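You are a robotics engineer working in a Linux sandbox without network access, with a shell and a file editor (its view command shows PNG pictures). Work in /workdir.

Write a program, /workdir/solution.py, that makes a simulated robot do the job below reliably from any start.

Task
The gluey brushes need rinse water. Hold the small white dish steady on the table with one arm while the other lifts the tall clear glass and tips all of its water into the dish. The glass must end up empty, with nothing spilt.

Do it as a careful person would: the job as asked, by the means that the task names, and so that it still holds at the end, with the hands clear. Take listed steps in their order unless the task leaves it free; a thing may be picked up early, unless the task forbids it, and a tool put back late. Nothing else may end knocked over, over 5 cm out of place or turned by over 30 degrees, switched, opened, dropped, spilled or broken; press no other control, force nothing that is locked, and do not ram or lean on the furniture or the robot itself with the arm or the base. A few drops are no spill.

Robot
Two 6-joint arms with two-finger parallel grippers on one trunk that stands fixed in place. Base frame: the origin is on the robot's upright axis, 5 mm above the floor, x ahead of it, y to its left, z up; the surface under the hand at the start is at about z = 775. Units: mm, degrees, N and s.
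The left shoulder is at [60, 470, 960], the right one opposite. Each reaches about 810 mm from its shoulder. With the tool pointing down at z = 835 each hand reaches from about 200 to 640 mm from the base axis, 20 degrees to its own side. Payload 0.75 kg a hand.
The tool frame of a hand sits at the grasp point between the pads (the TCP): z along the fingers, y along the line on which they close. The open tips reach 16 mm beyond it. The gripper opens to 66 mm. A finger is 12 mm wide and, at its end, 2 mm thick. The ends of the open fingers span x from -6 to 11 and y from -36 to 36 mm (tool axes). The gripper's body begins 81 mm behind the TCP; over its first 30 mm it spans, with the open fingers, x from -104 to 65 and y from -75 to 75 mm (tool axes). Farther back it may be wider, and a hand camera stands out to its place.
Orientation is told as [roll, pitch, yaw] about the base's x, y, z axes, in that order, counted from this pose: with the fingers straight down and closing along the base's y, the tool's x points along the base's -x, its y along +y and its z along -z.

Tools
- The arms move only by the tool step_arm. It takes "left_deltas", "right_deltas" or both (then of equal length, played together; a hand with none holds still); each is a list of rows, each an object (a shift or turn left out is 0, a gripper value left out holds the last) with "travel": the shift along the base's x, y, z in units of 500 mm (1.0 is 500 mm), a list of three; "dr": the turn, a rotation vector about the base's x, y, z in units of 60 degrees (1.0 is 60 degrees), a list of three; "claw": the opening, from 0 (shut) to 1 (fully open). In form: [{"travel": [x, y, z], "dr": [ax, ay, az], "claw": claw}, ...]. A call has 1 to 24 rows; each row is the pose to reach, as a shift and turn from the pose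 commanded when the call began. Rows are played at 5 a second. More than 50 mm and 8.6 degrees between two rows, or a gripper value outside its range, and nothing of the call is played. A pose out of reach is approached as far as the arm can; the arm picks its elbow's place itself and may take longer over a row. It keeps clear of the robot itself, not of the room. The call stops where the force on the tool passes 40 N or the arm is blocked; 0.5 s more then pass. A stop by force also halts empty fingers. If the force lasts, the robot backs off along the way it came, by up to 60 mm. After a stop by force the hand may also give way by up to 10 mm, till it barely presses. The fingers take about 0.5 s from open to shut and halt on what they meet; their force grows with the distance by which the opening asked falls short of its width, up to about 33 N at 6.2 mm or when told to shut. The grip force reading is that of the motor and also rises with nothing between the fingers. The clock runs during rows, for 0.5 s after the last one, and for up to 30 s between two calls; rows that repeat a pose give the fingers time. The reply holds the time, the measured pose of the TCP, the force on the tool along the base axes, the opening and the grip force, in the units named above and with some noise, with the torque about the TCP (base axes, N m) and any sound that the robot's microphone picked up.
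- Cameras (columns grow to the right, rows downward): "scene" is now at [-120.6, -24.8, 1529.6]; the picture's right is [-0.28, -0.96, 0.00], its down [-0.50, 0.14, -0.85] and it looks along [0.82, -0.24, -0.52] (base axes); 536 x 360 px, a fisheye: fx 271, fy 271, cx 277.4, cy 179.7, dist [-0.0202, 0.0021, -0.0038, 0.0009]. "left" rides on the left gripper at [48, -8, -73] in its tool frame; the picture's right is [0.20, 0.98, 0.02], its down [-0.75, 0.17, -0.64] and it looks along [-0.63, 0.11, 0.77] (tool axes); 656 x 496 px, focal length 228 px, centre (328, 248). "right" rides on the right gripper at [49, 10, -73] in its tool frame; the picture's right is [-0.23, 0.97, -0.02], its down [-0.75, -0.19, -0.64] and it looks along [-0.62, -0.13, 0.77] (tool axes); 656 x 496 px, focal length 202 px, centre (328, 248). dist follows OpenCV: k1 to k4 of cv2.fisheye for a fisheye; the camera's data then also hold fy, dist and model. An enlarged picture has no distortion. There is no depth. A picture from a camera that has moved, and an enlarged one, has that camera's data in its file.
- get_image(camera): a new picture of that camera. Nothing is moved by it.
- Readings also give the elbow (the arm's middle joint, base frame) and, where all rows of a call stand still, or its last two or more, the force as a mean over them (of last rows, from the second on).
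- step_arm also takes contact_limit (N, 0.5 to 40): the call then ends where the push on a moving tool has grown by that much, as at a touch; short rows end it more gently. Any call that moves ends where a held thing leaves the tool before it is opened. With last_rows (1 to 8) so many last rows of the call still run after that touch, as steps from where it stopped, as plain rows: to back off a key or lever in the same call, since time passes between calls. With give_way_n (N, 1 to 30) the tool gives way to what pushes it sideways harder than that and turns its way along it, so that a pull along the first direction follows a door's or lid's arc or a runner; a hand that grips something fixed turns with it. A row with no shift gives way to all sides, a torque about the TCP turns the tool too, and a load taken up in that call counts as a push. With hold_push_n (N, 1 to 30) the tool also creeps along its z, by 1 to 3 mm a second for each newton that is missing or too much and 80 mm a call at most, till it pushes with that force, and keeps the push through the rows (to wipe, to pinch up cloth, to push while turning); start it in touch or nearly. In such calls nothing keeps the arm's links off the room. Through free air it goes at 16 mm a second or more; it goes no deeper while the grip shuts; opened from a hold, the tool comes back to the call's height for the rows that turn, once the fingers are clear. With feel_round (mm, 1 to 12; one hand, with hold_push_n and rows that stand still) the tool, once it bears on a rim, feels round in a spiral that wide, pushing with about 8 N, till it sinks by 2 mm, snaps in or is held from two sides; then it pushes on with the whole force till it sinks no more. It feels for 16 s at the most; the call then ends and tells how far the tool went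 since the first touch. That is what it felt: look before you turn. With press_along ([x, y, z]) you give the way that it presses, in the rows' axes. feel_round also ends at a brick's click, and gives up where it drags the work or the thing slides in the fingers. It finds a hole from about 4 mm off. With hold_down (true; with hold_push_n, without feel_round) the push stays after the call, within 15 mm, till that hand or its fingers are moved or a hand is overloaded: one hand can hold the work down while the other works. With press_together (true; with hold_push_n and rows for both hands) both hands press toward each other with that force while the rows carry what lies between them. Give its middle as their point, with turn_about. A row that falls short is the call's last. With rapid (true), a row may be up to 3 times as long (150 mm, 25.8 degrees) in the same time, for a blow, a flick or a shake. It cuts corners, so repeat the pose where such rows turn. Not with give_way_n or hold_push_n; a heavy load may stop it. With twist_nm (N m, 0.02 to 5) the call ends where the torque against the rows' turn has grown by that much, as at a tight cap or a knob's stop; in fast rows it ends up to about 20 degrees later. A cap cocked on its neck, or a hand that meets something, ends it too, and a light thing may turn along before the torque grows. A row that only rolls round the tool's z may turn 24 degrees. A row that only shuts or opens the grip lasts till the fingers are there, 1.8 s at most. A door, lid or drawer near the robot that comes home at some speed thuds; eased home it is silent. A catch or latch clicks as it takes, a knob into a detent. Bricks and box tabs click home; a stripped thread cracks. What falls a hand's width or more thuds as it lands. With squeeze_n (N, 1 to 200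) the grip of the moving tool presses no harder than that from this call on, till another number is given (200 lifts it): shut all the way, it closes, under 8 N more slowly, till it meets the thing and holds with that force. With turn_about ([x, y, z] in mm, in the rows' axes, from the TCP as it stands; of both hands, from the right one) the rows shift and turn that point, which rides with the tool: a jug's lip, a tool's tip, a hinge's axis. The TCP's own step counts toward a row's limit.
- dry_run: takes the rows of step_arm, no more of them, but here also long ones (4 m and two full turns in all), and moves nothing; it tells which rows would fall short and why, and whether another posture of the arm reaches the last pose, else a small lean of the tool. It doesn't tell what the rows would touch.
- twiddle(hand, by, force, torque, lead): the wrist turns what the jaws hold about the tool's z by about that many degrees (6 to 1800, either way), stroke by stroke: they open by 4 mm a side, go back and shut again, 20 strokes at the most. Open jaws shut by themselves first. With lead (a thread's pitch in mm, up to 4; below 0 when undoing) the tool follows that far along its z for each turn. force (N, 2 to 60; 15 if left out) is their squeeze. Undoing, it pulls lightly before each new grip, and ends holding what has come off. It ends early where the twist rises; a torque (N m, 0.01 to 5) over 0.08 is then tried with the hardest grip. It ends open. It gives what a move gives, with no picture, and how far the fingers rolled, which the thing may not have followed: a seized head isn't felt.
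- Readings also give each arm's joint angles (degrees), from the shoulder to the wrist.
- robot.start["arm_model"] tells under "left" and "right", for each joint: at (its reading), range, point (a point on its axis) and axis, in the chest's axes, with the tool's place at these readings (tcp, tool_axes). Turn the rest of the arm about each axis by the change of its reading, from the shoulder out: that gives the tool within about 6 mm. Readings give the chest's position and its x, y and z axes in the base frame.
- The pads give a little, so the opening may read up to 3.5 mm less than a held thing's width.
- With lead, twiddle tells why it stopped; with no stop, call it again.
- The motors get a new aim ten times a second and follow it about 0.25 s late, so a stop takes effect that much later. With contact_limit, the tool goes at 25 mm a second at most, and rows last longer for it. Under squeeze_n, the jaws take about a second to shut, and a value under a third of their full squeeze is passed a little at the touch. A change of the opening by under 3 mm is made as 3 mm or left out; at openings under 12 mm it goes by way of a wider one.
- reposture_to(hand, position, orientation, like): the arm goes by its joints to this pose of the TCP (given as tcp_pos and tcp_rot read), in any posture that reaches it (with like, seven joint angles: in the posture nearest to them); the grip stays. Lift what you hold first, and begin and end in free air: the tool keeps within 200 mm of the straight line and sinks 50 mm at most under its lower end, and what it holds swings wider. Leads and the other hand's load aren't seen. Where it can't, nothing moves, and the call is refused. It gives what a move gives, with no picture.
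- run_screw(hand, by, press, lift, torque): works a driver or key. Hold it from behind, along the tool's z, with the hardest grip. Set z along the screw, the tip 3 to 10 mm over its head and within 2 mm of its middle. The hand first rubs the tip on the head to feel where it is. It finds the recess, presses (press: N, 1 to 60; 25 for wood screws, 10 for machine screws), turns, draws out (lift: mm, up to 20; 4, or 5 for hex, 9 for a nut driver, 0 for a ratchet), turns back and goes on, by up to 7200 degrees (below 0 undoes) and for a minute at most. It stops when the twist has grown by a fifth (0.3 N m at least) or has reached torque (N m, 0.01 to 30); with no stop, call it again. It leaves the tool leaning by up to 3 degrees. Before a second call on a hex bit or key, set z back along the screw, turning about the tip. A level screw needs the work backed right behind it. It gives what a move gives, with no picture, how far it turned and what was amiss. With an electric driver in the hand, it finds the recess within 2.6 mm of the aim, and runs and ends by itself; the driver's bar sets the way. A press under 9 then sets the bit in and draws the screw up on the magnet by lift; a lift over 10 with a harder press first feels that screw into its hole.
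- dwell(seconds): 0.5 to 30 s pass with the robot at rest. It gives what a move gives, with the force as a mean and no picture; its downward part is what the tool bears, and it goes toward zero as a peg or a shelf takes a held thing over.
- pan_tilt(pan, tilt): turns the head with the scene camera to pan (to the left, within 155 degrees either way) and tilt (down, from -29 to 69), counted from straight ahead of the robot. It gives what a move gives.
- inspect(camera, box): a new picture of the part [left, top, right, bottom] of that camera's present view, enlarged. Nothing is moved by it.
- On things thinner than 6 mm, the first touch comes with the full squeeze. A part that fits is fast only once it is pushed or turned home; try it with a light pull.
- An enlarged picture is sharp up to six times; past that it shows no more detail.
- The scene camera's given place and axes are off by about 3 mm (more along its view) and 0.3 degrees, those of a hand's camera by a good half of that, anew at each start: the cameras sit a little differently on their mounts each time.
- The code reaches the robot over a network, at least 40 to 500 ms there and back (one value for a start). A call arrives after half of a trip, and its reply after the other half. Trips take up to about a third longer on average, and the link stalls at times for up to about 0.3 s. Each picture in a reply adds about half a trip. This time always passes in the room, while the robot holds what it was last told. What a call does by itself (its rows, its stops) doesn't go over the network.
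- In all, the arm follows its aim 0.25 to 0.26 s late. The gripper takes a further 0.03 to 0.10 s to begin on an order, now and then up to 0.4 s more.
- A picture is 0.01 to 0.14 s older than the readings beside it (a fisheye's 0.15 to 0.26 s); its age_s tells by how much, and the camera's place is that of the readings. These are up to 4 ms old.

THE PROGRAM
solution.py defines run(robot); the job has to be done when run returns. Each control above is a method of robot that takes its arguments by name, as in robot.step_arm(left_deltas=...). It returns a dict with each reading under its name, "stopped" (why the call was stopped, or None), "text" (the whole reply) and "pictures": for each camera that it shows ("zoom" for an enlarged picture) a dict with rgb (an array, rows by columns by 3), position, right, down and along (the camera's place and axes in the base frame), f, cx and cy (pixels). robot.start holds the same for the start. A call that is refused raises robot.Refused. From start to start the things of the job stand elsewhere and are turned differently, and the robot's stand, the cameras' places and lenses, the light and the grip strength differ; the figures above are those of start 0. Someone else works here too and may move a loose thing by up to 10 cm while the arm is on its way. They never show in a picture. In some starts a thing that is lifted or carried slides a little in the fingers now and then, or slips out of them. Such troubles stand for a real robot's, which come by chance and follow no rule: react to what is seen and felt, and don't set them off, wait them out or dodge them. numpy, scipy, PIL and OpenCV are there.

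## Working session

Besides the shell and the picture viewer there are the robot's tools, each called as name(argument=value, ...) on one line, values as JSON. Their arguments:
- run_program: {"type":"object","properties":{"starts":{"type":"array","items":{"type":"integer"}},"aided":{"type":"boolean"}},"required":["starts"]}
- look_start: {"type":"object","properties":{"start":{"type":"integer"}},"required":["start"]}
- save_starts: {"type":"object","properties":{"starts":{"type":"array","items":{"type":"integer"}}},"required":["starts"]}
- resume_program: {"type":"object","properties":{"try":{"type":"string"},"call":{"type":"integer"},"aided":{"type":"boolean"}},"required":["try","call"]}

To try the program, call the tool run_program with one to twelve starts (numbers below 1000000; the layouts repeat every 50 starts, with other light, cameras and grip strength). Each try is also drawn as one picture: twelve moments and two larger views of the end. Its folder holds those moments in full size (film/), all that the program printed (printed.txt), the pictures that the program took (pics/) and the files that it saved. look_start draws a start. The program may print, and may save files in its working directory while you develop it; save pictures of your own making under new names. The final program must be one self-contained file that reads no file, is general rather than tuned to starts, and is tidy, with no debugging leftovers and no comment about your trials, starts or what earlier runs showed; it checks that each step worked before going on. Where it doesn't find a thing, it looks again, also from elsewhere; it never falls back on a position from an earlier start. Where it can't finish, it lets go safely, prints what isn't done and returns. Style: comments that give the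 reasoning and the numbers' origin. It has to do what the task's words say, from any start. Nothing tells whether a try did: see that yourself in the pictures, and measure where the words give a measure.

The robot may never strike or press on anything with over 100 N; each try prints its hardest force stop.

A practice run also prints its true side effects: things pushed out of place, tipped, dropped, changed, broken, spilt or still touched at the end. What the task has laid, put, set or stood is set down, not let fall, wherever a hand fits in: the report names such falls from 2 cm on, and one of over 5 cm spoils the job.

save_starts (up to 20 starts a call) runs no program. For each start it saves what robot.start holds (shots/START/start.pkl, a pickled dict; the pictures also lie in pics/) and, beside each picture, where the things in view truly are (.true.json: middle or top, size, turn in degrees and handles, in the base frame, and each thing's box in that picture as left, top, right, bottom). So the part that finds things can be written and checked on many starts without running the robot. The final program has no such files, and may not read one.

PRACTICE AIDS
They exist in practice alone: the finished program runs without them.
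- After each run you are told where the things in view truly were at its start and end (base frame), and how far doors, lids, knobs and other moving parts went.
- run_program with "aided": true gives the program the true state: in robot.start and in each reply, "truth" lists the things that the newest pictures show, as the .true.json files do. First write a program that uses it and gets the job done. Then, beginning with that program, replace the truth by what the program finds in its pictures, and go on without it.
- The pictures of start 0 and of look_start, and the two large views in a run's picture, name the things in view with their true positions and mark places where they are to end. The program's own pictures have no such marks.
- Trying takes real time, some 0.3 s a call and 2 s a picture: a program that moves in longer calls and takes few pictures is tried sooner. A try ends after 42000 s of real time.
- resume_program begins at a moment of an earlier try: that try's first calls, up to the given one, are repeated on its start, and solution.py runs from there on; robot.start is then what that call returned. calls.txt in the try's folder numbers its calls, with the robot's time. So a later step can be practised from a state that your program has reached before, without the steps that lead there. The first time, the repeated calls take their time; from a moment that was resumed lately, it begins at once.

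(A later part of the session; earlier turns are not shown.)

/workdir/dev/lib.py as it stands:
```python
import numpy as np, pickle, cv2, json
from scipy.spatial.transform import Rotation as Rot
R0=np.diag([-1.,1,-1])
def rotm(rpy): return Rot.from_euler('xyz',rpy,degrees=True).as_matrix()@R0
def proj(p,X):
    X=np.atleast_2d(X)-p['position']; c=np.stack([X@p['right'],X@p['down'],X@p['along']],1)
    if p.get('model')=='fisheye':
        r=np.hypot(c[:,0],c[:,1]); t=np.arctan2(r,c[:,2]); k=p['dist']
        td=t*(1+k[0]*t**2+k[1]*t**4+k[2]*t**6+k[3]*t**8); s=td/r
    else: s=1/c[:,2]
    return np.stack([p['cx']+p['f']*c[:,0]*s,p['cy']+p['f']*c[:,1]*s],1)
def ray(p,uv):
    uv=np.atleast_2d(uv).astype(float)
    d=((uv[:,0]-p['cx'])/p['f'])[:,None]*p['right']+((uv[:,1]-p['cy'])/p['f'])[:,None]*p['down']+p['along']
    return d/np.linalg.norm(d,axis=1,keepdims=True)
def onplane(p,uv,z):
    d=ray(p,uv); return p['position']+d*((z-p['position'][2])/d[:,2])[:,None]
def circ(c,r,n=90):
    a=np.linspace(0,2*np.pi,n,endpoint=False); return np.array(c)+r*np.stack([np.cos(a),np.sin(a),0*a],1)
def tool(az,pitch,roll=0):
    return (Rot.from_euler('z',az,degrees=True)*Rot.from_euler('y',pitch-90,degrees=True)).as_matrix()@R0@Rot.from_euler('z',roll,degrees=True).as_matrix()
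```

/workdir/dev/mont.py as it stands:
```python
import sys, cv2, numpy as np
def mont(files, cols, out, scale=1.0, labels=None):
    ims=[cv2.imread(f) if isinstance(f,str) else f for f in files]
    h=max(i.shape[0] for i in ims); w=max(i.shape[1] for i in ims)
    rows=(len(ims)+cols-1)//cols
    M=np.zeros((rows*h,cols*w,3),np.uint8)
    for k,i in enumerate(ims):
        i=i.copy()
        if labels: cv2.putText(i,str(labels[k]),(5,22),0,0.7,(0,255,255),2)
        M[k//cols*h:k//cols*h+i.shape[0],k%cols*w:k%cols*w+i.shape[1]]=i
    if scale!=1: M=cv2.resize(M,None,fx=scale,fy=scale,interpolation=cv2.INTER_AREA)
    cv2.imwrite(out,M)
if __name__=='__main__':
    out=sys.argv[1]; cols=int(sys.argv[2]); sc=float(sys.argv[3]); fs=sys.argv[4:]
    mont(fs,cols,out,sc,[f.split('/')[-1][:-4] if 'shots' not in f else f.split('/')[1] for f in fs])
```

View /workdir/dev/m1.png

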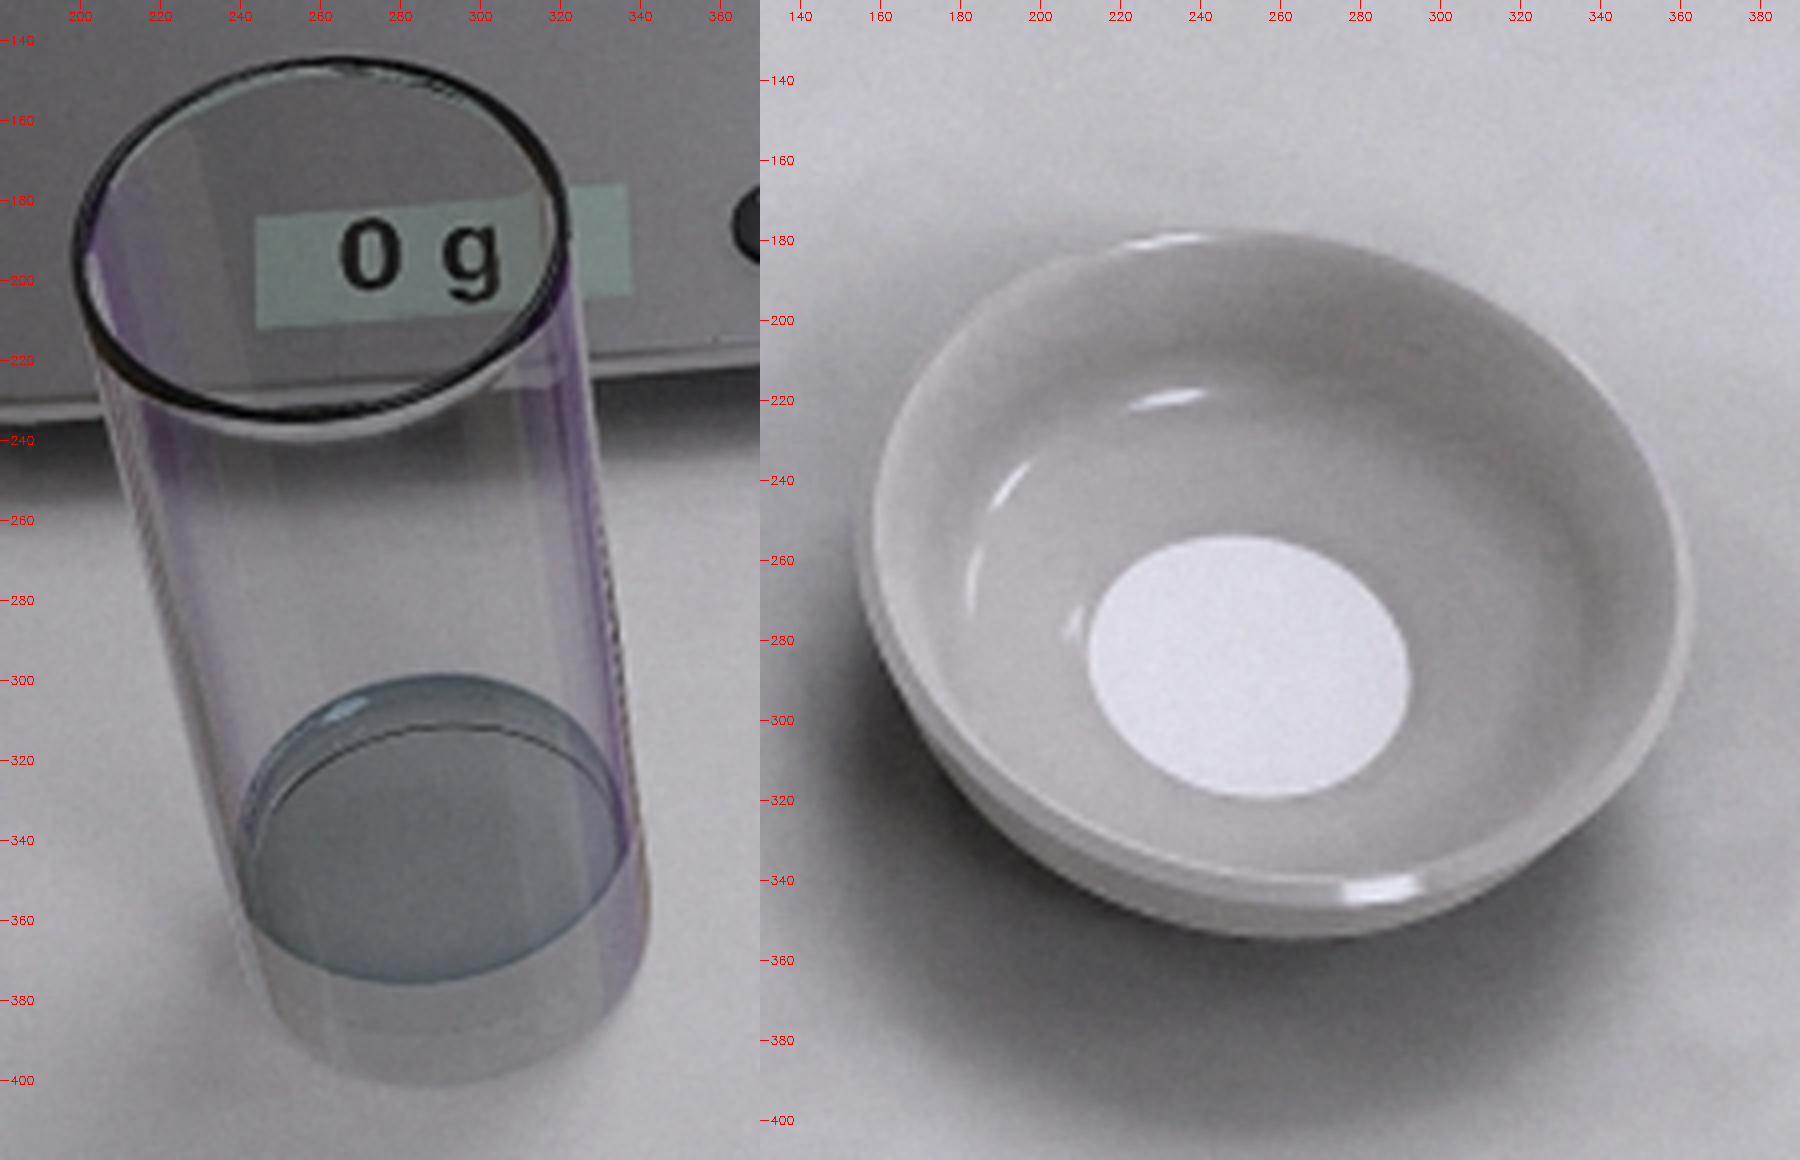

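```bash
cd /workdir/dev && cat > a.py <<'E'
from lib import *
from mont import mont
ims=[];lab=[]
for s in [0,1,5,6,9,10,12,15,17,20,23,27]:
    d=pickle.load(open(f'../shots/{s}/start.pkl','rb'))
    c='left' if s%2 else 'right'
    p=d['pictures'][c]; im=p['rgb'][:,:,::-1].copy()
    T={x['name']:x for x in json.load(open(f'../shots/{s}/pics/000_{c}.true.json'))['things']}
    g=T['tall glass'];b=T['small dish']
    for C in (circ([*g['centre'][:2],g['foot_top_z'][1]],32,30),circ([*g['centre'][:2],g['foot_top_z'][0]],29,30),circ([*b['centre'][:2],b['foot_top_z'][1]],45,30)):
        for u in proj(p,C): cv2.circle(im,tuple(int(round(x)) for x in u),1,(0,0,255),-1)
    for t in (g,b):
        if 'box' in t: cv2.rectangle(im,t['box'][:2],t['box'][2:],(0,255,0),1)
    ims.append(im[:330]);lab.append(f'{s}{c}')
mont(ims,3,'m1.png',1,lab)
E
python3 a.py
```

```text
(no output)
```

View /workdir/dev/m1.png

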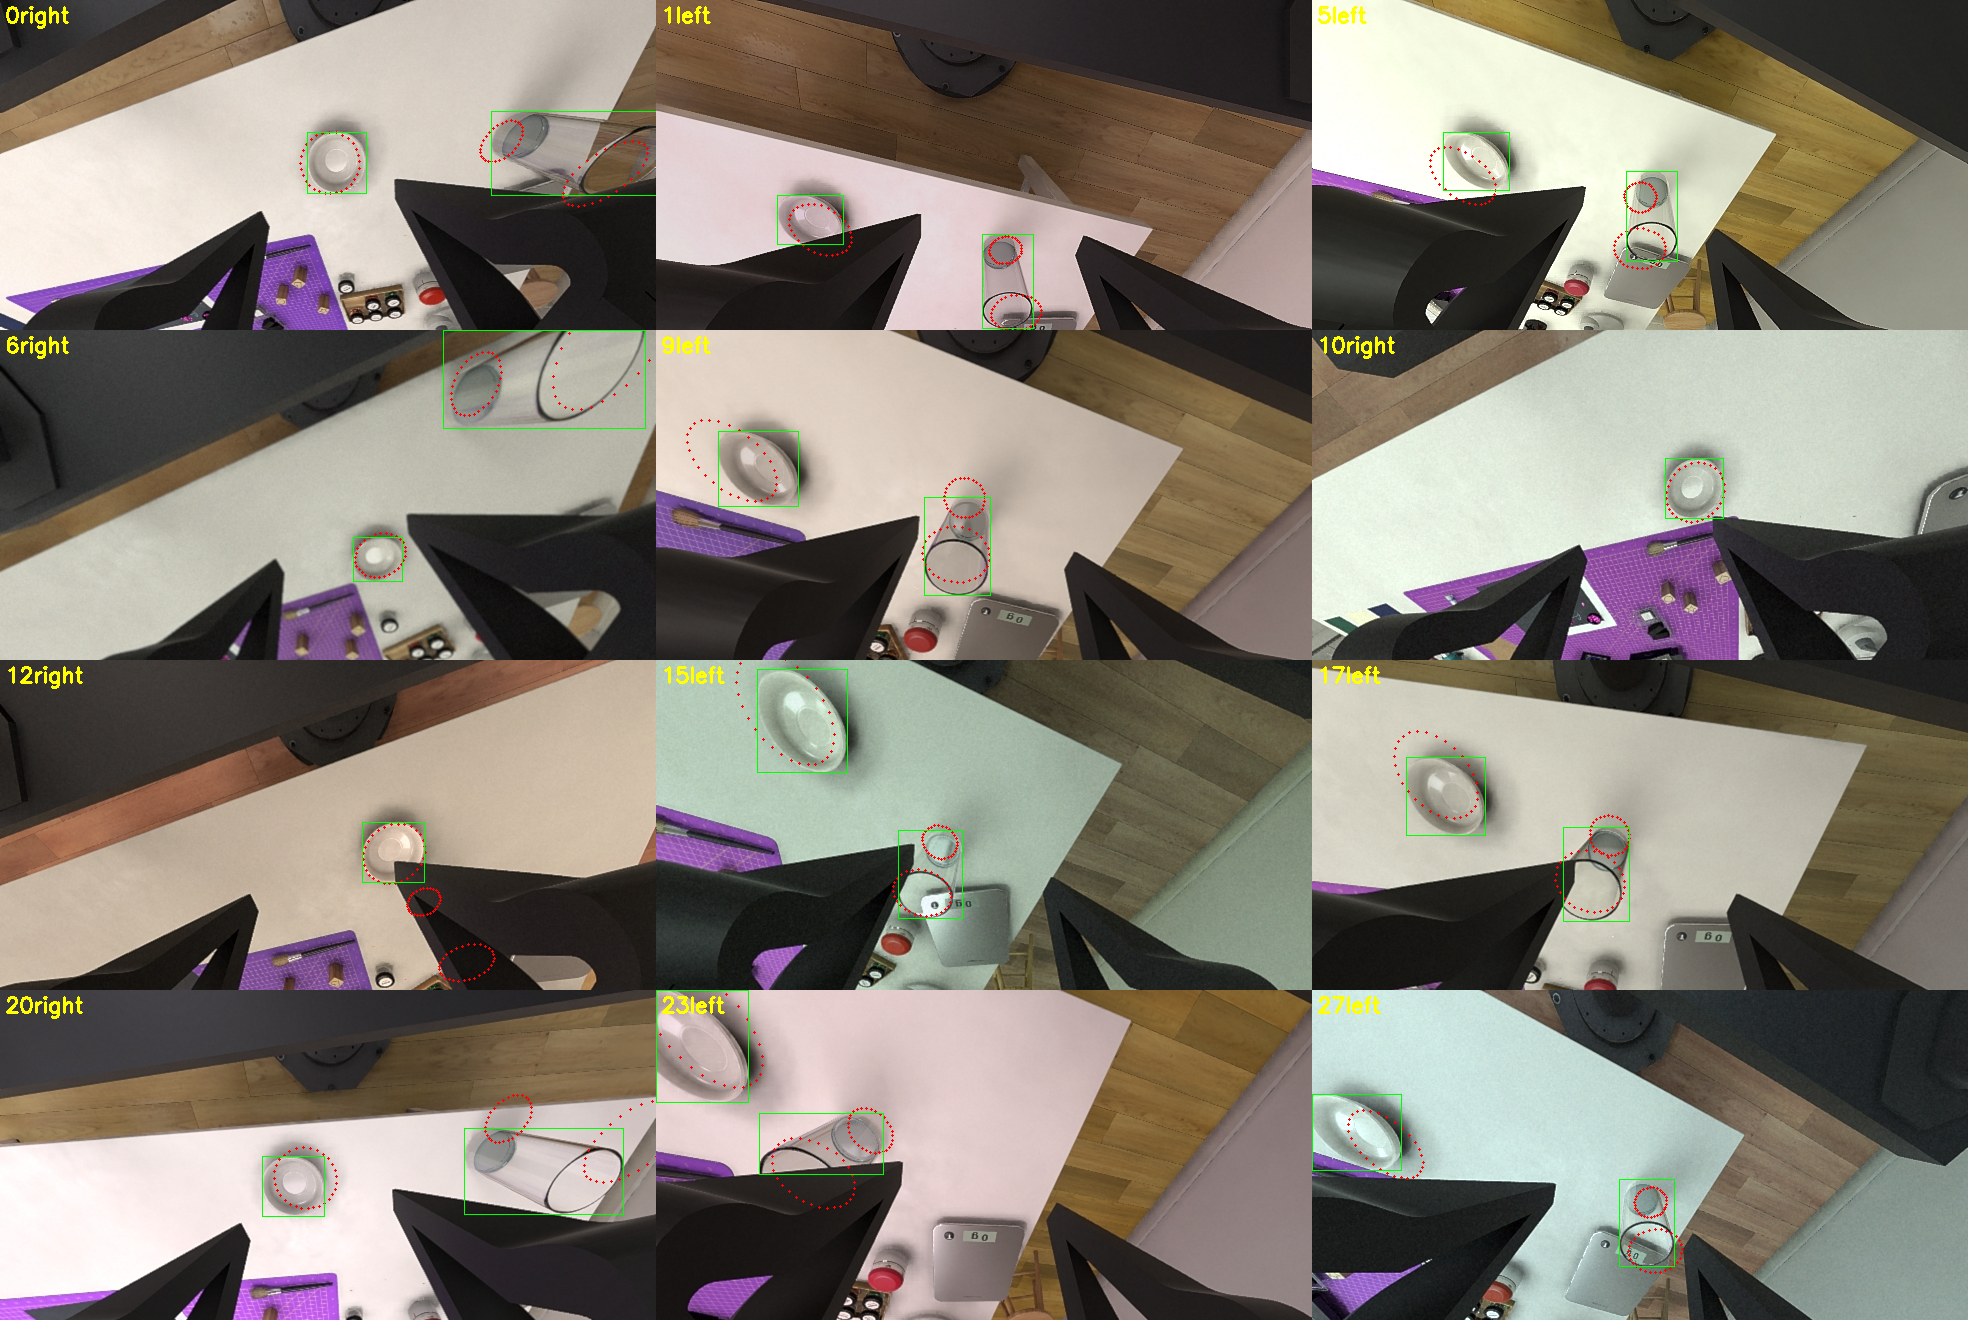

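```bash
cd /workdir/dev && cat >> lib.py <<'E'
def Rz(a): return Rot.from_euler('z',a,degrees=True).as_matrix()
def Ry(a): return Rot.from_euler('y',a,degrees=True).as_matrix()
def Rx(a): return Rot.from_euler('x',a,degrees=True).as_matrix()
def ik(side,p,R,sign):
    sh=np.array([60,470*side,960.]); w=p-R[:,2]*200-sh
    az=np.degrees(np.arctan2(w[1],w[0])); d=np.linalg.norm(w); a,b=305.9,300
    inter=np.degrees(np.arccos((a*a+b*b-d*d)/(2*a*b))); e=191.3-inter
    s=np.degrees(np.arctan2(np.hypot(w[0],w[1]),w[2])-np.arccos((a*a+d*d-b*b)/(2*a*d)))-11.3
    M=(Rz(az)@Ry(s+e-90)).T@R@tool(0,0).T
    wr=sign*np.degrees(np.arccos(np.clip(M[0,0],-1,1)))
    r=np.degrees(np.arctan2(sign*M[1,0],-sign*M[2,0])); t=np.degrees(np.arctan2(sign*M[0,1],sign*M[0,2]))
    return np.array([az,s,e,r,wr,t])
E
cat > a.py <<'E'
from lib import *
np.set_printoptions(precision=1,suppress=True,linewidth=150)
L=pickle.load(open('../runs/003_start0/log.pkl','rb'))
for r in (L[0],L[1],L[10],L[13]):
    for h,sd in (('left',1),('right',-1)):
        q=r[h+'_joint angles']; print(h,q,ik(sd,np.array(r[h+'_tcp_pos']),rotm(r[h+'_tcp_rot']),np.sign(q[5])))
D=np.array([373,-145,775.])
for p in (20,):
  for A,psi in ((-58,-148),(-58,-128),(-40,-110),(-20,-90),(-30,-90),(-75,-135),(-70,-110),(0,-70)):
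    print('A',A,'psi',psi)
    u=Rz(psi)[:,0]; n=Rz(psi)[:,1]
    for th in (0,40,80,115):
        R=Rot.from_rotvec(n*th,degrees=True).as_matrix()@tool(A,p)
        P=D-u*85+[0,0,105]
        print('  ',th,ik(1,P,R,-1),'wrist',P-200*R[:,2]-D)
E
python3 a.py
```

```text
left [59.7, 9.2, 0.0, 73.2, 0.2, 98.3, 59.6] [-59.7   9.1  73.3  -0.1  98.3 -59.6]
right [51.2, 13.3, 0.0, 74.7, 0.1, 92.7, 51.1] [51.2 13.2 74.7  0.1 92.8 51.1]
left [13.9, -32.7, 0.0, 117.8, 3.0, 76.2, -6.5] [-13.9 -32.8 117.8  -3.   76.2   6.4]
right [51.2, 13.3, 0.0, 74.7, 0.1, 92.7, 51.1] [51.2 13.2 74.7  0.1 92.7 51.1]
left [45.0, 15.2, 0.0, 140.7, 0.2, -40.8, 0.0] [-45.   15.1 140.8  -0.3 -40.9   0. ]
right [14.1, -33.0, 0.0, 117.5, 2.8, 76.2, -6.1] [ 14.1 -33.  117.6   2.8  76.1  -6.1]
left [45.0, 15.2, 0.0, 140.7, 0.2, -40.8, 0.0] [-45.   15.1 140.8  -0.3 -41.    0. ]
right [28.5, 14.8, 0.0, 117.1, 34.9, 41.1, 3.5] [ 28.4  14.6 117.2  34.8  41.1   3.6]
A -58 psi -148
   0 [-55.2  46.1  80.    9.5 -16.3  -8.1] wrist [-27.5 204.4 173.4]
   40 [-60.2  48.   79.9 -35.2 -26.4  69.9] wrist [-64.8 181.1 157.4]
   80 [-62.9  53.4  78.1 -36.8 -44.  107.3] wrist [-84.6 168.7 116.9]
   115 [-62.3  59.1  75.7 -26.9 -56.9 132.6] wrist [-80.1 171.6  76.1]
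A -58 psi -128
   0 [-55.6  41.6  89.3   6.2 -21.   -5. ] wrist [-47.3 226.4 173.4]
   40 [-62.2  41.8  82.7 -77.3 -20.3 108.7] wrist [-83.6 179.9 198.7]
   80 [-68.4  48.7  73.  -89.5 -43.6 153.7] wrist [-121.4  131.4  180.2]
   115 [-71.4  57.4  65.3 -80.6 -60.5 177.7] wrist [-141.7  105.5  134.3]
A -40 psi -110
   0 [-64.4  39.9  92.7 -49.9 -30.6  36.8] wrist [-114.9  200.7  173.4]
   40 [-69.3  43.5  79.2 -96.2 -41.  114.2] wrist [-135.1  145.2  198.7]
   80 [ -73.4   54.7   60.7 -103.5  -64.4  158.4] wrist [-156.1   87.5  180.2]
   115 [ -75.4   66.9   45.3  -95.   -79.6 -170.6] wrist [-167.4   56.5  134.3]
A -20 psi -90
   0 [-73.7  43.7  84.8 -84.  -49.6  55.9] wrist [-176.6  149.3  173.4]
   40 [ -75.4   51.    64.3 -110.5  -64.9  116.5] wrist [-176.6   90.3  198.7]
   80 [ -76.9   72.6   24.5 -112.5  -91.5  168.7] wrist [-176.6   28.8  180.2]
   115 [-77.6   nan   nan   nan   nan   nan] wrist [-176.6   -4.2  134.3]
A -30 psi -90
   0 [-71.   40.2  92.1 -70.  -41.   47.7] wrist [-162.8  179.   173.4]
   40 [ -73.3   45.5   71.2 -114.6  -54.4  122. ] wrist [-162.8  113.   217.8]
   80 [ -75.5   68.9   26.4 -121.6  -89.7  174.3] wrist [-162.8   34.   209.4]
   115 [-76.6   nan   nan   nan   nan   nan] wrist [-162.8  -16.7  161.3]
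A -75 psi -135
   0 [-49.   45.2  81.8  60.3 -28.3 -47.6] wrist [ 11.5 241.6 173.4]
   40 [ -56.5   41.7   78.5 -160.6   -4.3 -158. ] wrist [-35.2 195.  217.8]
   80 [ -65.    46.5   70.9 -106.2  -32.7  177.6] wrist [-91.1 139.1 209.4]
   115 [ -70.    55.6   63.1  -89.7  -53.6 -168.8] wrist [-126.9  103.3  161.3]
A -70 psi -110
   0 [-52.2  39.1  94.3  38.  -27.8 -28.4] wrist [-35.2 256.5 173.4]
   40 [ -59.8   37.9   78.9 -159.   -21.5 -170.9] wrist [-61.8 183.5 249.9]
   80 [ -68.1   54.6   45.2 -140.4  -68.1 -160.2] wrist [-98.9  81.4 258.7]
   115 [-73.  nan  nan  nan  nan  nan] wrist [-126.5    5.8  206.6]
A 0 psi -70
   0 [ -79.8   54.    63.6 -103.7  -72.2   66.3] wrist [-217.    79.9  173.4]
   40 [ -78.9   71.    24.2 -118.5  -93.8  125.2] wrist [-196.8   24.4  198.7]
   80 [-78.1   nan   nan   nan   nan   nan] wrist [-175.8  -33.3  180.2]
   115 [-77.7   nan   nan   nan   nan   nan] wrist [-164.5  -64.3  134.3]/workdir/dev/lib.py:28: RuntimeWarning: invalid value encountered in arccos
  inter=np.degrees(np.arccos((a*a+b*b-d*d)/(2*a*b))); e=191.3-inter
/workdir/dev/lib.py:29: RuntimeWarning: invalid value encountered in arccos
  s=np.degrees(np.arctan2(np.hypot(w[0],w[1]),w[2])-np.arccos((a*a+d*d-b*b)/(2*a*d)))-11.3
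```

```bash
cd /workdir && cat > dev/exp_base.py <<'E'
import numpy as np, pickle, cv2
from scipy.spatial.transform import Rotation as Rot
np.set_printoptions(precision=1,suppress=True,linewidth=170)
R0=np.diag([-1.,1,-1])
def rotm(rpy): return Rot.from_euler('xyz',rpy,degrees=True).as_matrix()@R0
def proj(p,X):
    X=np.atleast_2d(X)-p['position']; c=np.stack([X@p['right'],X@p['down'],X@p['along']],1)
    if p.get('model')=='fisheye':
        r=np.hypot(c[:,0],c[:,1]); t=np.arctan2(r,c[:,2]); k=p['dist']
        td=t*(1+k[0]*t**2+k[1]*t**4+k[2]*t**6+k[3]*t**8); s=td/r
    else: s=1/c[:,2]
    return np.stack([p['cx']+p['f']*c[:,0]*s,p['cy']+p['f']*c[:,1]*s],1)
def tool(az,pitch,roll=0):
    return (Rot.from_euler('z',az,degrees=True)*Rot.from_euler('y',pitch-90,degrees=True)).as_matrix()@R0@Rot.from_euler('z',roll,degrees=True).as_matrix()
SH={'left':np.array([60,470,960.]),'right':np.array([60,-470,960.])}
def azi(h,P): return np.degrees(np.arctan2(P[1]-SH[h][1],P[0]-SH[h][0]))
def ori(h,q): return tool(azi(h,q),q[3],q[4])
class X:
    def __init__(s,robot):
        s.r=robot; s.S=dict(robot.start); s.log=[dict(robot.start,tag='start')]; s.q={}
        for h in SH:
            P=s.S[h+'_tcp_pos']; s.q[h]=np.array([*P,90,azi(h,P)])
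    def T(s,n):
        return next((t for t in s.S['truth'] if t['name']==n),None)
    def read(s,h):
        P=np.array(s.S[h+'_tcp_pos']); R=rotm(s.S[h+'_tcp_rot']); a=np.radians(azi(h,P))
        pitch=np.degrees(np.arctan2(-R[2,2],R[0,2]*np.cos(a)+R[1,2]*np.sin(a)))
        M=tool(azi(h,P),pitch).T@R
        return np.array([*P,pitch,np.degrees(np.arctan2(M[1,0],M[0,0]))])
    def call(s,n,tag='',**k):
        r=getattr(s.r,n)(**k); s.S.update(r); s.log.append(dict(s.S,tag=tag,call=n)); 
        if r['stopped']: print('STOPPED',r['stopped'],r['text'])
        return r
    def show(s,h,tag=''):
        g=s.T('tall glass'); d=s.T('small dish')
        print(len(s.log)-1,tag,s.S['time'],h,'cmd',s.q[h],'err',s.read(h)-s.q[h],'J',s.S[h+'_joint angles'],'F',s.S[h+'_ft_force'],'op',s.S[h+'_opening'],s.S[h+'_gripper_force'],
          '\n      G',g and (g['centre'],g['tilt'],g['foot_top_z']),'D',d and (d['centre'],d['tilt'],d['foot_top_z']))
    def rows(s,h,way,v=30,w=6,claw=None):
        q0=s.q[h]; rows=[]; a=q0
        for b in way:
            b=np.array(b,float)
            ang=np.degrees(Rot.from_matrix(ori(h,b)@ori(h,a).T).magnitude())
            n=int(max(np.linalg.norm(b[:3]-a[:3])/v,ang/w))+1
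            for i in range(n):
                q=a+(b-a)*(i+1)/n
                rows.append({'travel':list((q[:3]-q0[:3])/500),'dr':list(Rot.from_matrix(ori(h,q)@ori(h,q0).T).as_rotvec(degrees=True)/60)})
                if claw is not None: rows[-1]['claw']=claw
            a=b
        s.q[h]=a
        return rows
    def go(s,h,q,v=30,w=6,claw=None,hold=0,tag='',**k):
        way=[q] if np.ndim(q)==1 else q
        rows=s.rows(h,way,v,w,claw); r=s.call('step_arm',tag,**{h+'_deltas':rows+rows[-1:]*hold},**k)
        s.show(h,tag)
        if r['stopped']: s.q[h]=s.read(h)
    def settle(s,h,q,tol=1,n=3):
        for i in range(n):
            e=np.array(q)-s.read(h)
            if np.abs(e[:3]).max()<tol: break
            s.go(h,s.q[h]+e,tag='settle')
    def pic(s,c,tag=''): return s.call('get_image',tag,camera=c)['pictures'][c]
    def zoom(s,Xp,h,tag=''):
        u,v=proj(s.scene,Xp)[0]
        return s.call('inspect',tag,camera='scene',box=[int(u-h),int(v-h),int(u+h),int(v+h)])['pictures']['zoom']
def run(robot):
    x=X(robot)
    try: main(x)
    finally: pickle.dump(x.log,open('log.pkl','wb'))
E
cat dev/exp_base.py - > solution.py <<'E'
def main(x):
    g=np.array(x.T('tall glass')['centre']); d=np.array(x.T('small dish')['centre']); z0=g[2]-75
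    for h,q in (('left',[400,400,1060,45,0]),('right',[350,-400,1060,65,45])):
        q=np.array(q,float)
        r=x.call('reposture_to',hand=h,position=list(q[:3]),orientation=list(Rot.from_matrix(ori(h,q)@R0).as_euler('xyz',degrees=True)),like=x.S[h+'_joint angles'])
        x.q[h]=q; x.show(h,'park')
    x.call('pan_tilt',pan=0,tilt=52); x.scene=x.pic('scene')
    # dish
    a=np.radians(azi('right',d)); e=np.array([np.cos(a),np.sin(a),0])
    q=np.array([*(d-43*e)[:2],z0+31,65,90]); zt=np.r_[ori('right',q)[:,2],0,0]
    x.go('right',q-zt*70); x.settle('right',q-zt*70); x.pic('right')
    x.go('right',q-zt*30,v=10,claw=0.5); x.settle('right',q-zt*30); x.pic('right')
    x.go('right',q,v=6); x.settle('right',q); x.pic('right'); x.zoom(d,30)
    x.go('right',x.q['right'],claw=0,squeeze_n=8,tag='pinch'); x.pic('right'); x.zoom(d,30)
    # glass
    a=np.radians(azi('left',g)); e=np.array([np.cos(a),np.sin(a),0,0,0])
    q=np.array([*g[:2],z0+80,12,0])
    x.go('left',q-90*e+[0,0,90,15,0]); x.pic('left')
    x.go('left',q-90*e,v=15); x.settle('left',q-90*e); x.pic('left')
    x.go('left',q-45*e,v=8); x.settle('left',q-45*e); x.pic('left'); x.zoom(g,40)
    x.go('left',q,v=5); x.settle('left',q); x.pic('left'); x.zoom(g,40)
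    x.go('left',x.q['left'],claw=0,squeeze_n=200,tag='grip'); x.pic('left')
    x.go('left',x.q['left']+[0,0,45,0,0],v=8,tag='lift'); x.pic('left'); x.zoom(g,40)
E
```

```text
(no output)
```

run_program(starts=[0], aided=true)

```text
start 0: the program ran to its end; ended at 54 s after 45 calls; force stops 0; side effects: jar of brushes is still touched; picture: runs/004_start0/film.png
truly, at the start (base frame, mm): tall glass middle [410.0, 122.0, 850.0], turned -63.0 degrees; small dish middle [373.0, -145.0, 790.0], turned 79.0 degrees; soft mop brush middle [528.0, -324.0, 783.0], turned -170.0 degrees; heart stamp middle [595.0, -290.0, 799.0], turned -149.0 degrees; jar lid middle [660.0, -193.0, 798.0], turned -65.0 degrees
truly, at the end (base frame, mm): tall glass middle [430.0, 120.0, 881.0], turned -45.0 degrees; small dish middle [424.0, -142.0, 790.0], turned 78.0 degrees; kitchen scale tare button middle [534.0, 77.0, 794.0], slid to -0.0 (shut 0.0, open 2.0); kitchen scale middle [614.0, 141.0, 784.0], turned -84.0 degrees; soft mop brush middle [528.0, -324.0, 783.0], turned -170.0 degrees; heart stamp middle [595.0, -290.0, 799.0], turned -149.0 degrees; jar lid middle [660.0, -193.0, 798.0], turned -65.0 degrees; empty jar middle [660.0, -193.0, 788.0], turned -65.0 degrees; dial middle [710.0, -1.0, 823.0], turned to 0.0 degrees (shut 0.0, open 355.0); kitchen timer middle [710.0, -1.0, 792.0], turned -61.0 degrees; ring stamp middle [645.0, -355.0, 799.0], turned -20.0 degrees; star stamp middle [709.0, -266.0, 799.0], turned -40.0 degrees; jar lid middle [742.0, -88.0, 802.0], turned -57.0 degrees; green flake jar middle [742.0, -88.0, 792.0], turned -57.0 degrees; jar lid middle [742.0, -140.0, 802.0], turned -32.0 degrees; wooden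 jar tray middle [769.0, -140.0, 784.0], turned -90.0 degrees
truly, parts that move: dial turns from 0 (shut) to 355 (open) degrees: 0 at the start, 0 to 0 on the way, 0 at the end; kitchen scale tare button slides from 0 (shut) to 2 (open) mm: -0 at the start, -0 to -0 on the way, -0 at the end
68.0, -0.1] F [-6.8, 8.9, 7.9] op 65.9 0.1 
      G ([410.0, 122.0, 850.0], 0, [775.0, 925.0]) D ([424.0, -142.0, 790.0], 0, [775.0, 804.0])
30 settle 38.1 left cmd [380.2 150.6 857.7  11.6  -0.1] err [-3.   3.9 -6.7  1.3  0.1] J [44.9, 29.6, 0.0, 140.3, 0.0, -66.9, -0.1] F [-5.8, 8.6, 4.1] op 65.9 0.0 
      G ([410.0, 122.0, 850.0], 0, [775.0, 925.0]) D ([424.0, -142.0, 790.0], 0, [775.0, 804.0])
31 settle 39.3 left cmd [381.1 149.8 861.7  10.7  -0.1] err [-3.3  4.5 -8.8  1.8  0.1] J [44.9, 29.6, 0.0, 140.2, 0.1, -67.3, -0.1] F [-5.6, 4.8, 5.3] op 65.9 0.1 
      G ([410.0, 122.0, 850.0], 0, [775.0, 925.0]) D ([424.0, -142.0, 790.0], 0, [775.0, 804.0])
32 settle 40.3 left cmd [381.4 149.2 863.8  10.2  -0.1] err [-2.8  4.4 -9.8  2.   0.2] J [44.9, 29.6, 0.0, 140.0, 0.1, -67.5, -0.1] F [-3.9, 6.4, 3.5] op 65.9 0.1 
      G ([410.0, 122.0, 850.0], 0, [775.0, 925.0]) D ([424.0, -142.0, 790.0], 0, [775.0, 804.0])
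35  44.0 left cmd [410. 122. 855.  12.   0.] err [-3.6  2.3 -3.4  0.4 -0. ] J [45.0, 32.2, 0.0, 131.5, 0.3, -61.3, -0.2] F [-8.3, 9.1, 8.1] op 65.9 0.0 
      G ([426.0, 118.0, 850.0], 0, [775.0, 925.0]) D ([424.0, -142.0, 790.0], 0, [775.0, 804.0])
36 settle 45.1 left cmd [413.6 119.7 858.4  11.6   0. ] err [-4.5  2.3 -7.8  1.3  0.1] J [45.0, 32.2, 0.0, 130.7, 0.2, -60.0, -0.2] F [-8.2, 6.2, 4.1] op 65.9 0.1 
      G ([426.0, 118.0, 850.0], 0, [775.0, 925.0]) D ([424.0, -142.0, 790.0], 0, [775.0, 804.0])
37 settle 46.1 left cmd [414.5 119.7 862.8  10.7  -0.1] err [ -4.9   2.3 -11.4   2.    0.4] J [44.7, 32.2, 0.0, 130.7, -0.4, -60.2, -0.2] F [-6.0, 2.9, 3.2] op 65.9 0.1 
      G ([426.0, 118.0, 850.0], 0, [775.0, 925.0]) D ([424.0, -142.0, 790.0], 0, [775.0, 804.0])
38 settle 47.1 left cmd [414.9 119.7 866.4  10.   -0.4] err [ -4.4   2.  -11.7   1.7   0.3] J [44.7, 32.2, 0.0, 130.7, -0.4, -61.2, 0.2] F [-3.9, 3.2, 3.9] op 65.9 0.1 
      G ([427.0, 118.0, 850.0], 0, [775.0, 925.0]) D ([424.0, -142.0, 790.0], 0, [775.0, 804.0])
41 grip 49.9 left cmd [414.9 119.7 866.4  10.   -0.4] err [ -4.2   2.5 -11.4   1.7   0.2] J [44.7, 32.2, 0.0, 130.7, -0.1, -61.2, 0.2] F [-3.8, 1.2, 2.3] op 60.2 33.0 
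      G ([429.0, 120.0, 850.0], 1, [775.0, 926.0]) D ([424.0, -142.0, 790.0], 0, [775.0, 804.0])
43 lift 52.5 left cmd [414.9 119.7 911.4  10.   -0.4] err [ -2.1   1.9 -25.1   2.8  -0. ] J [44.6, 25.2, 0.0, 131.4, -0.1, -53.7, 0.4] F [8.9, -9.1, -18.5] op 60.2 32.8 
      G ([431.0, 120.0, 881.0], 1, [805.0, 957.0]) D ([424.0, -142.0, 790.0], 0, [775.0, 804.0])
```

```bash
cd /workdir && head -44 runs/004_start0/printed.txt | cut -c1-200; ls runs/004_start0/pics/*.png | wc -l; python3 dev/mont.py dev/m1.png 4 0.75 $(ls runs/004_start0/pics/*.png | grep -v 000_ | grep -v scene)
```

```text
1 park 2.1 left cmd [ 400.  400. 1060.   45.    0.] err [ 1.7 -1.5 -9.3  1.8 -0.4] J [11.8, -26.7, 0.0, 127.9, 0.1, 35.7, 0.2] F [14.1, -4.0, 4.2] op 65.9 0.0 
      G ([410.0, 122.0, 850.0], 0, [775.0, 925.0]) D ([373.0, -145.0, 790.0], 0, [775.0, 804.0])
2 park 4.1 right cmd [ 350. -400. 1060.   65.   45.] err [ 1.8  1.  -7.   1.5 -0.2] J [13.7, -26.1, 0.0, 119.8, 0.0, 63.0, 44.8] F [11.6, 4.4, 6.7] op 65.9 0.0 
      G ([410.0, 122.0, 850.0], 0, [775.0, 925.0]) D ([373.0, -145.0, 790.0], 0, [775.0, 804.0])
5  9.0 right cmd [ 322.7 -197.3  869.4   65.    90. ] err [-4.2 -6.3 -4.2  1.  -0.1] J [45.9, 2.9, 0.0, 131.2, -0.1, 21.9, 90.0] F [-7.8, -9.8, 2.2] op 65.9 0.1 
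      G ([410.0, 122.0, 850.0], 0, [775.0, 925.0]) D ([400.0, -143.0, 790.0], 0, [775.0, 804.0])
6 settle 10.1 right cmd [ 326.8 -191.   873.7   64.    90.1] err [-3.3 -4.8 -4.6  1.   0.3] J [46.1, 3.5, 0.0, 129.9, 0.2, 21.7, 90.1] F [-8.3, -9.5, 0.0] op 65.9 0.1 
      G ([410.0, 122.0, 850.0], 0, [775.0, 925.0]) D ([424.0, -142.0, 790.0], 0, [775.0, 804.0])
7 settle 11.1 right cmd [ 326.  -192.4  874.    64.    89.7] err [-2.1 -3.  -4.6  0.8  0.4] J [46.2, 3.5, 0.0, 129.8, -0.1, 21.5, 90.1] F [-2.3, -2.7, 2.2] op 65.9 0.0 
      G ([410.0, 122.0, 850.0], 0, [775.0, 925.0]) D ([424.0, -142.0, 790.0], 0, [775.0, 804.0])
8 settle 12.2 right cmd [ 324.7 -194.3  874.1   64.2   89.6] err [-1.4 -0.7 -4.9  0.6  0. ] J [46.1, 3.5, 0.0, 129.8, 0.5, 21.5, 89.0] F [2.0, 4.8, 2.8] op 65.9 0.1 
      G ([410.0, 122.0, 850.0], 0, [775.0, 925.0]) D ([424.0, -142.0, 790.0], 0, [775.0, 804.0])
10  14.5 right cmd [ 334.4 -185.1  833.2   65.    90. ] err [-5.1 -5.  -4.1  0.9  0. ] J [46.1, 11.1, 0.0, 129.4, 0.1, 15.5, 89.9] F [-9.7, -8.0, 4.8] op 33.1 0.0 
      G ([410.0, 122.0, 850.0], 0, [775.0, 925.0]) D ([424.0, -142.0, 790.0], 0, [775.0, 804.0])
11 settle 15.6 right cmd [ 339.5 -180.1  837.3   64.1   90. ] err [-3.8 -3.4 -3.6  0.9  0. ] J [46.1, 11.4, 0.0, 127.9, 0.2, 15.6, 89.7] F [-9.3, -9.1, 1.1] op 33.1 0.1 
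      G ([410.0, 122.0, 850.0], 0, [775.0, 925.0]) D ([424.0, -142.0, 790.0], 0, [775.0, 804.0])
12 settle 16.6 right cmd [ 338.1 -181.7  836.8   64.1   90. ] err [-2.3 -1.7 -3.2  0.9  0. ] J [46.1, 11.5, 0.0, 127.9, 0.2, 15.6, 89.7] F [-4.6, -3.2, 4.0] op 33.1 0.0 
      G ([410.0, 122.0, 850.0], 0, [775.0, 925.0]) D ([424.0, -142.0, 790.0], 0, [775.0, 804.0])
13 settle 17.7 right cmd [ 336.7 -183.4  836.4   64.1   90. ] err [-0.5  0.  -2.8  0.8 -0.1] J [46.0, 11.5, 0.0, 127.9, 0.4, 15.6, 89.5] F [2.9, 4.1, 4.4] op 33.1 0.0 
      G ([410.0, 122.0, 850.0], 0, [775.0, 925.0]) D ([424.0, -142.0, 790.0], 0, [775.0, 804.0])
15  20.2 right cmd [ 343.2 -176.   806.    65.    90. ] err [-4.8 -5.3 -4.4  1.  -0.1] J [46.0, 17.3, 0.0, 127.3, 0.3, 11.3, 89.6] F [-8.6, -8.7, 6.2] op 33.1 0.1 
      G ([410.0, 122.0, 850.0], 0, [775.0, 925.0]) D ([424.0, -142.0, 790.0], 0, [775.0, 804.0])
16 settle 21.2 right cmd [ 347.9 -170.6  810.4   64.    90.1] err [-4.7 -6.3 -5.1  1.  -0.1] J [46.0, 17.4, 0.0, 126.5, 0.0, 11.2, 89.9] F [-6.6, -9.5, 5.2] op 33.1 0.0 
      G ([410.0, 122.0, 850.0], 0, [775.0, 925.0]) D ([424.0, -142.0, 790.0], 0, [775.0, 804.0])
19 pinch 24.9 right cmd [ 347.9 -170.6  810.4   64.    90.1] err [-3.5 -4.2 -4.   0.9 -0.1] J [46.0, 17.4, 0.0, 126.0, 1.0, 11.4, 88.8] F [-8.5, -7.1, 2.4] op 0.0 0.1 
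      G ([410.0, 122.0, 850.0], 0, [775.0, 925.0]) D ([424.0, -142.0, 790.0], 0, [775.0, 804.0])
22  28.6 left cmd [346.2 185.5 945.   27.    0. ] err [ 1.8  1.7 -0.7  0.4 -0. ] J [44.6, -5.3, 0.0, 144.8, 0.8, -22.0, -0.7] F [-0.9, -0.7, 7.4] op 65.9 0.1 
      G ([410.0, 122.0, 850.0], 0, [775.0, 925.0]) D ([424.0, -142.0, 790.0], 0, [775.0, 804.0])
24  31.3 left cmd [346.2 185.5 855.   12.    0. ] err [-2.4  2.2 -2.7  1.1 -0.3] J [44.7, 27.9, 0.0, 149.7, -0.3, -74.5, 0.2] F [-4.9, 2.9, 11.0] op 65.9 0.0 
      G ([410.0, 122.0, 850.0], 0, [775.0, 925.0]) D ([424.0, -142.0, 790.0], 0, [775.0, 804.0])
25 settle 32.4 left cmd [348.6 183.2 857.7  10.9   0.3] err [-2.1  2.9 -3.9  1.  -0. ] J [44.6, 28.7, 0.0, 149.1, -0.2, -75.9, -0.3] F [-3.3, 6.7, 11.6] op 65.9 0.0 
      G ([410.0, 122.0, 850.0], 0, [775.0, 925.0]) D ([424.0, -142.0, 790.0], 0, [775.0, 804.0])
26 settle 33.4 left cmd [348.2 182.6 858.9  11.    0. ] err [-2.   3.6 -5.9  1.1  0.3] J [44.7, 28.7, 0.0, 149.1, -0.1, -75.7, -0.3] F [-3.6, 5.3, 2.9] op 65.9 0.0 
      G ([410.0, 122.0, 850.0], 0, [775.0, 925.0]) D ([424.0, -142.0, 790.0], 0, [775.0, 804.0])
27 settle 34.5 left cmd [348.2 181.8 860.9  10.9  -0.3] err [-2.6  3.8 -8.3  1.3  0.4] J [44.9, 28.7, 0.0, 149.1, 0.0, -75.5, -0.2] F [-2.7, 6.0, -2.4] op 65.9 0.1 
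      G ([410.0, 122.0, 850.0], 0, [775.0, 925.0]) D ([424.0, -142.0, 790.0], 0, [775.0, 804.0])
29  37.1 left cmd [378.1 153.7 855.   12.    0. ] err [-2.1  3.2 -2.7  0.4  0.1] J [44.7, 29.7, 0.0, 140.9, -0.2, -68.0, -0.1] F [-6.8, 8.9, 7.9] op 65.9 0.1 
      G ([410.0, 122.0, 850.0], 0, [775.0, 925.0]) D ([424.0, -142.0, 790.0], 0, [775.0, 804.0])
30 settle 38.1 left cmd [380.2 150.6 857.7  11.6  -0.1] err [-3.   3.9 -6.7  1.3  0.1] J [44.9, 29.6, 0.0, 140.3, 0.0, -66.9, -0.1] F [-5.8, 8.6, 4.1] op 65.9 0.0 
      G ([410.0, 122.0, 850.0], 0, [775.0, 925.0]) D ([424.0, -142.0, 790.0], 0, [775.0, 804.0])
31 settle 39.3 left cmd [381.1 149.8 861.7  10.7  -0.1] err [-3.3  4.5 -8.8  1.8  0.1] J [44.9, 29.6, 0.0, 140.2, 0.1, -67.3, -0.1] F [-5.6, 4.8, 5.3] op 65.9 0.1 
      G ([410.0, 122.0, 850.0], 0, [775.0, 925.0]) D ([424.0, -142.0, 790.0], 0, [775.0, 804.0])
32 settle 40.3 left cmd [381.4 149.2 863.8  10.2  -0.1] err [-2.8  4.4 -9.8  2.   0.2] J [44.9, 29.6, 0.0, 140.0, 0.1, -67.5, -0.1] F [-3.9, 6.4, 3.5] op 65.9 0.1 
      G ([410.0, 122.0, 850.0], 0, [775.0, 925.0]) D ([424.0, -142.0, 790.0], 0, [775.0, 804.0])
19
```

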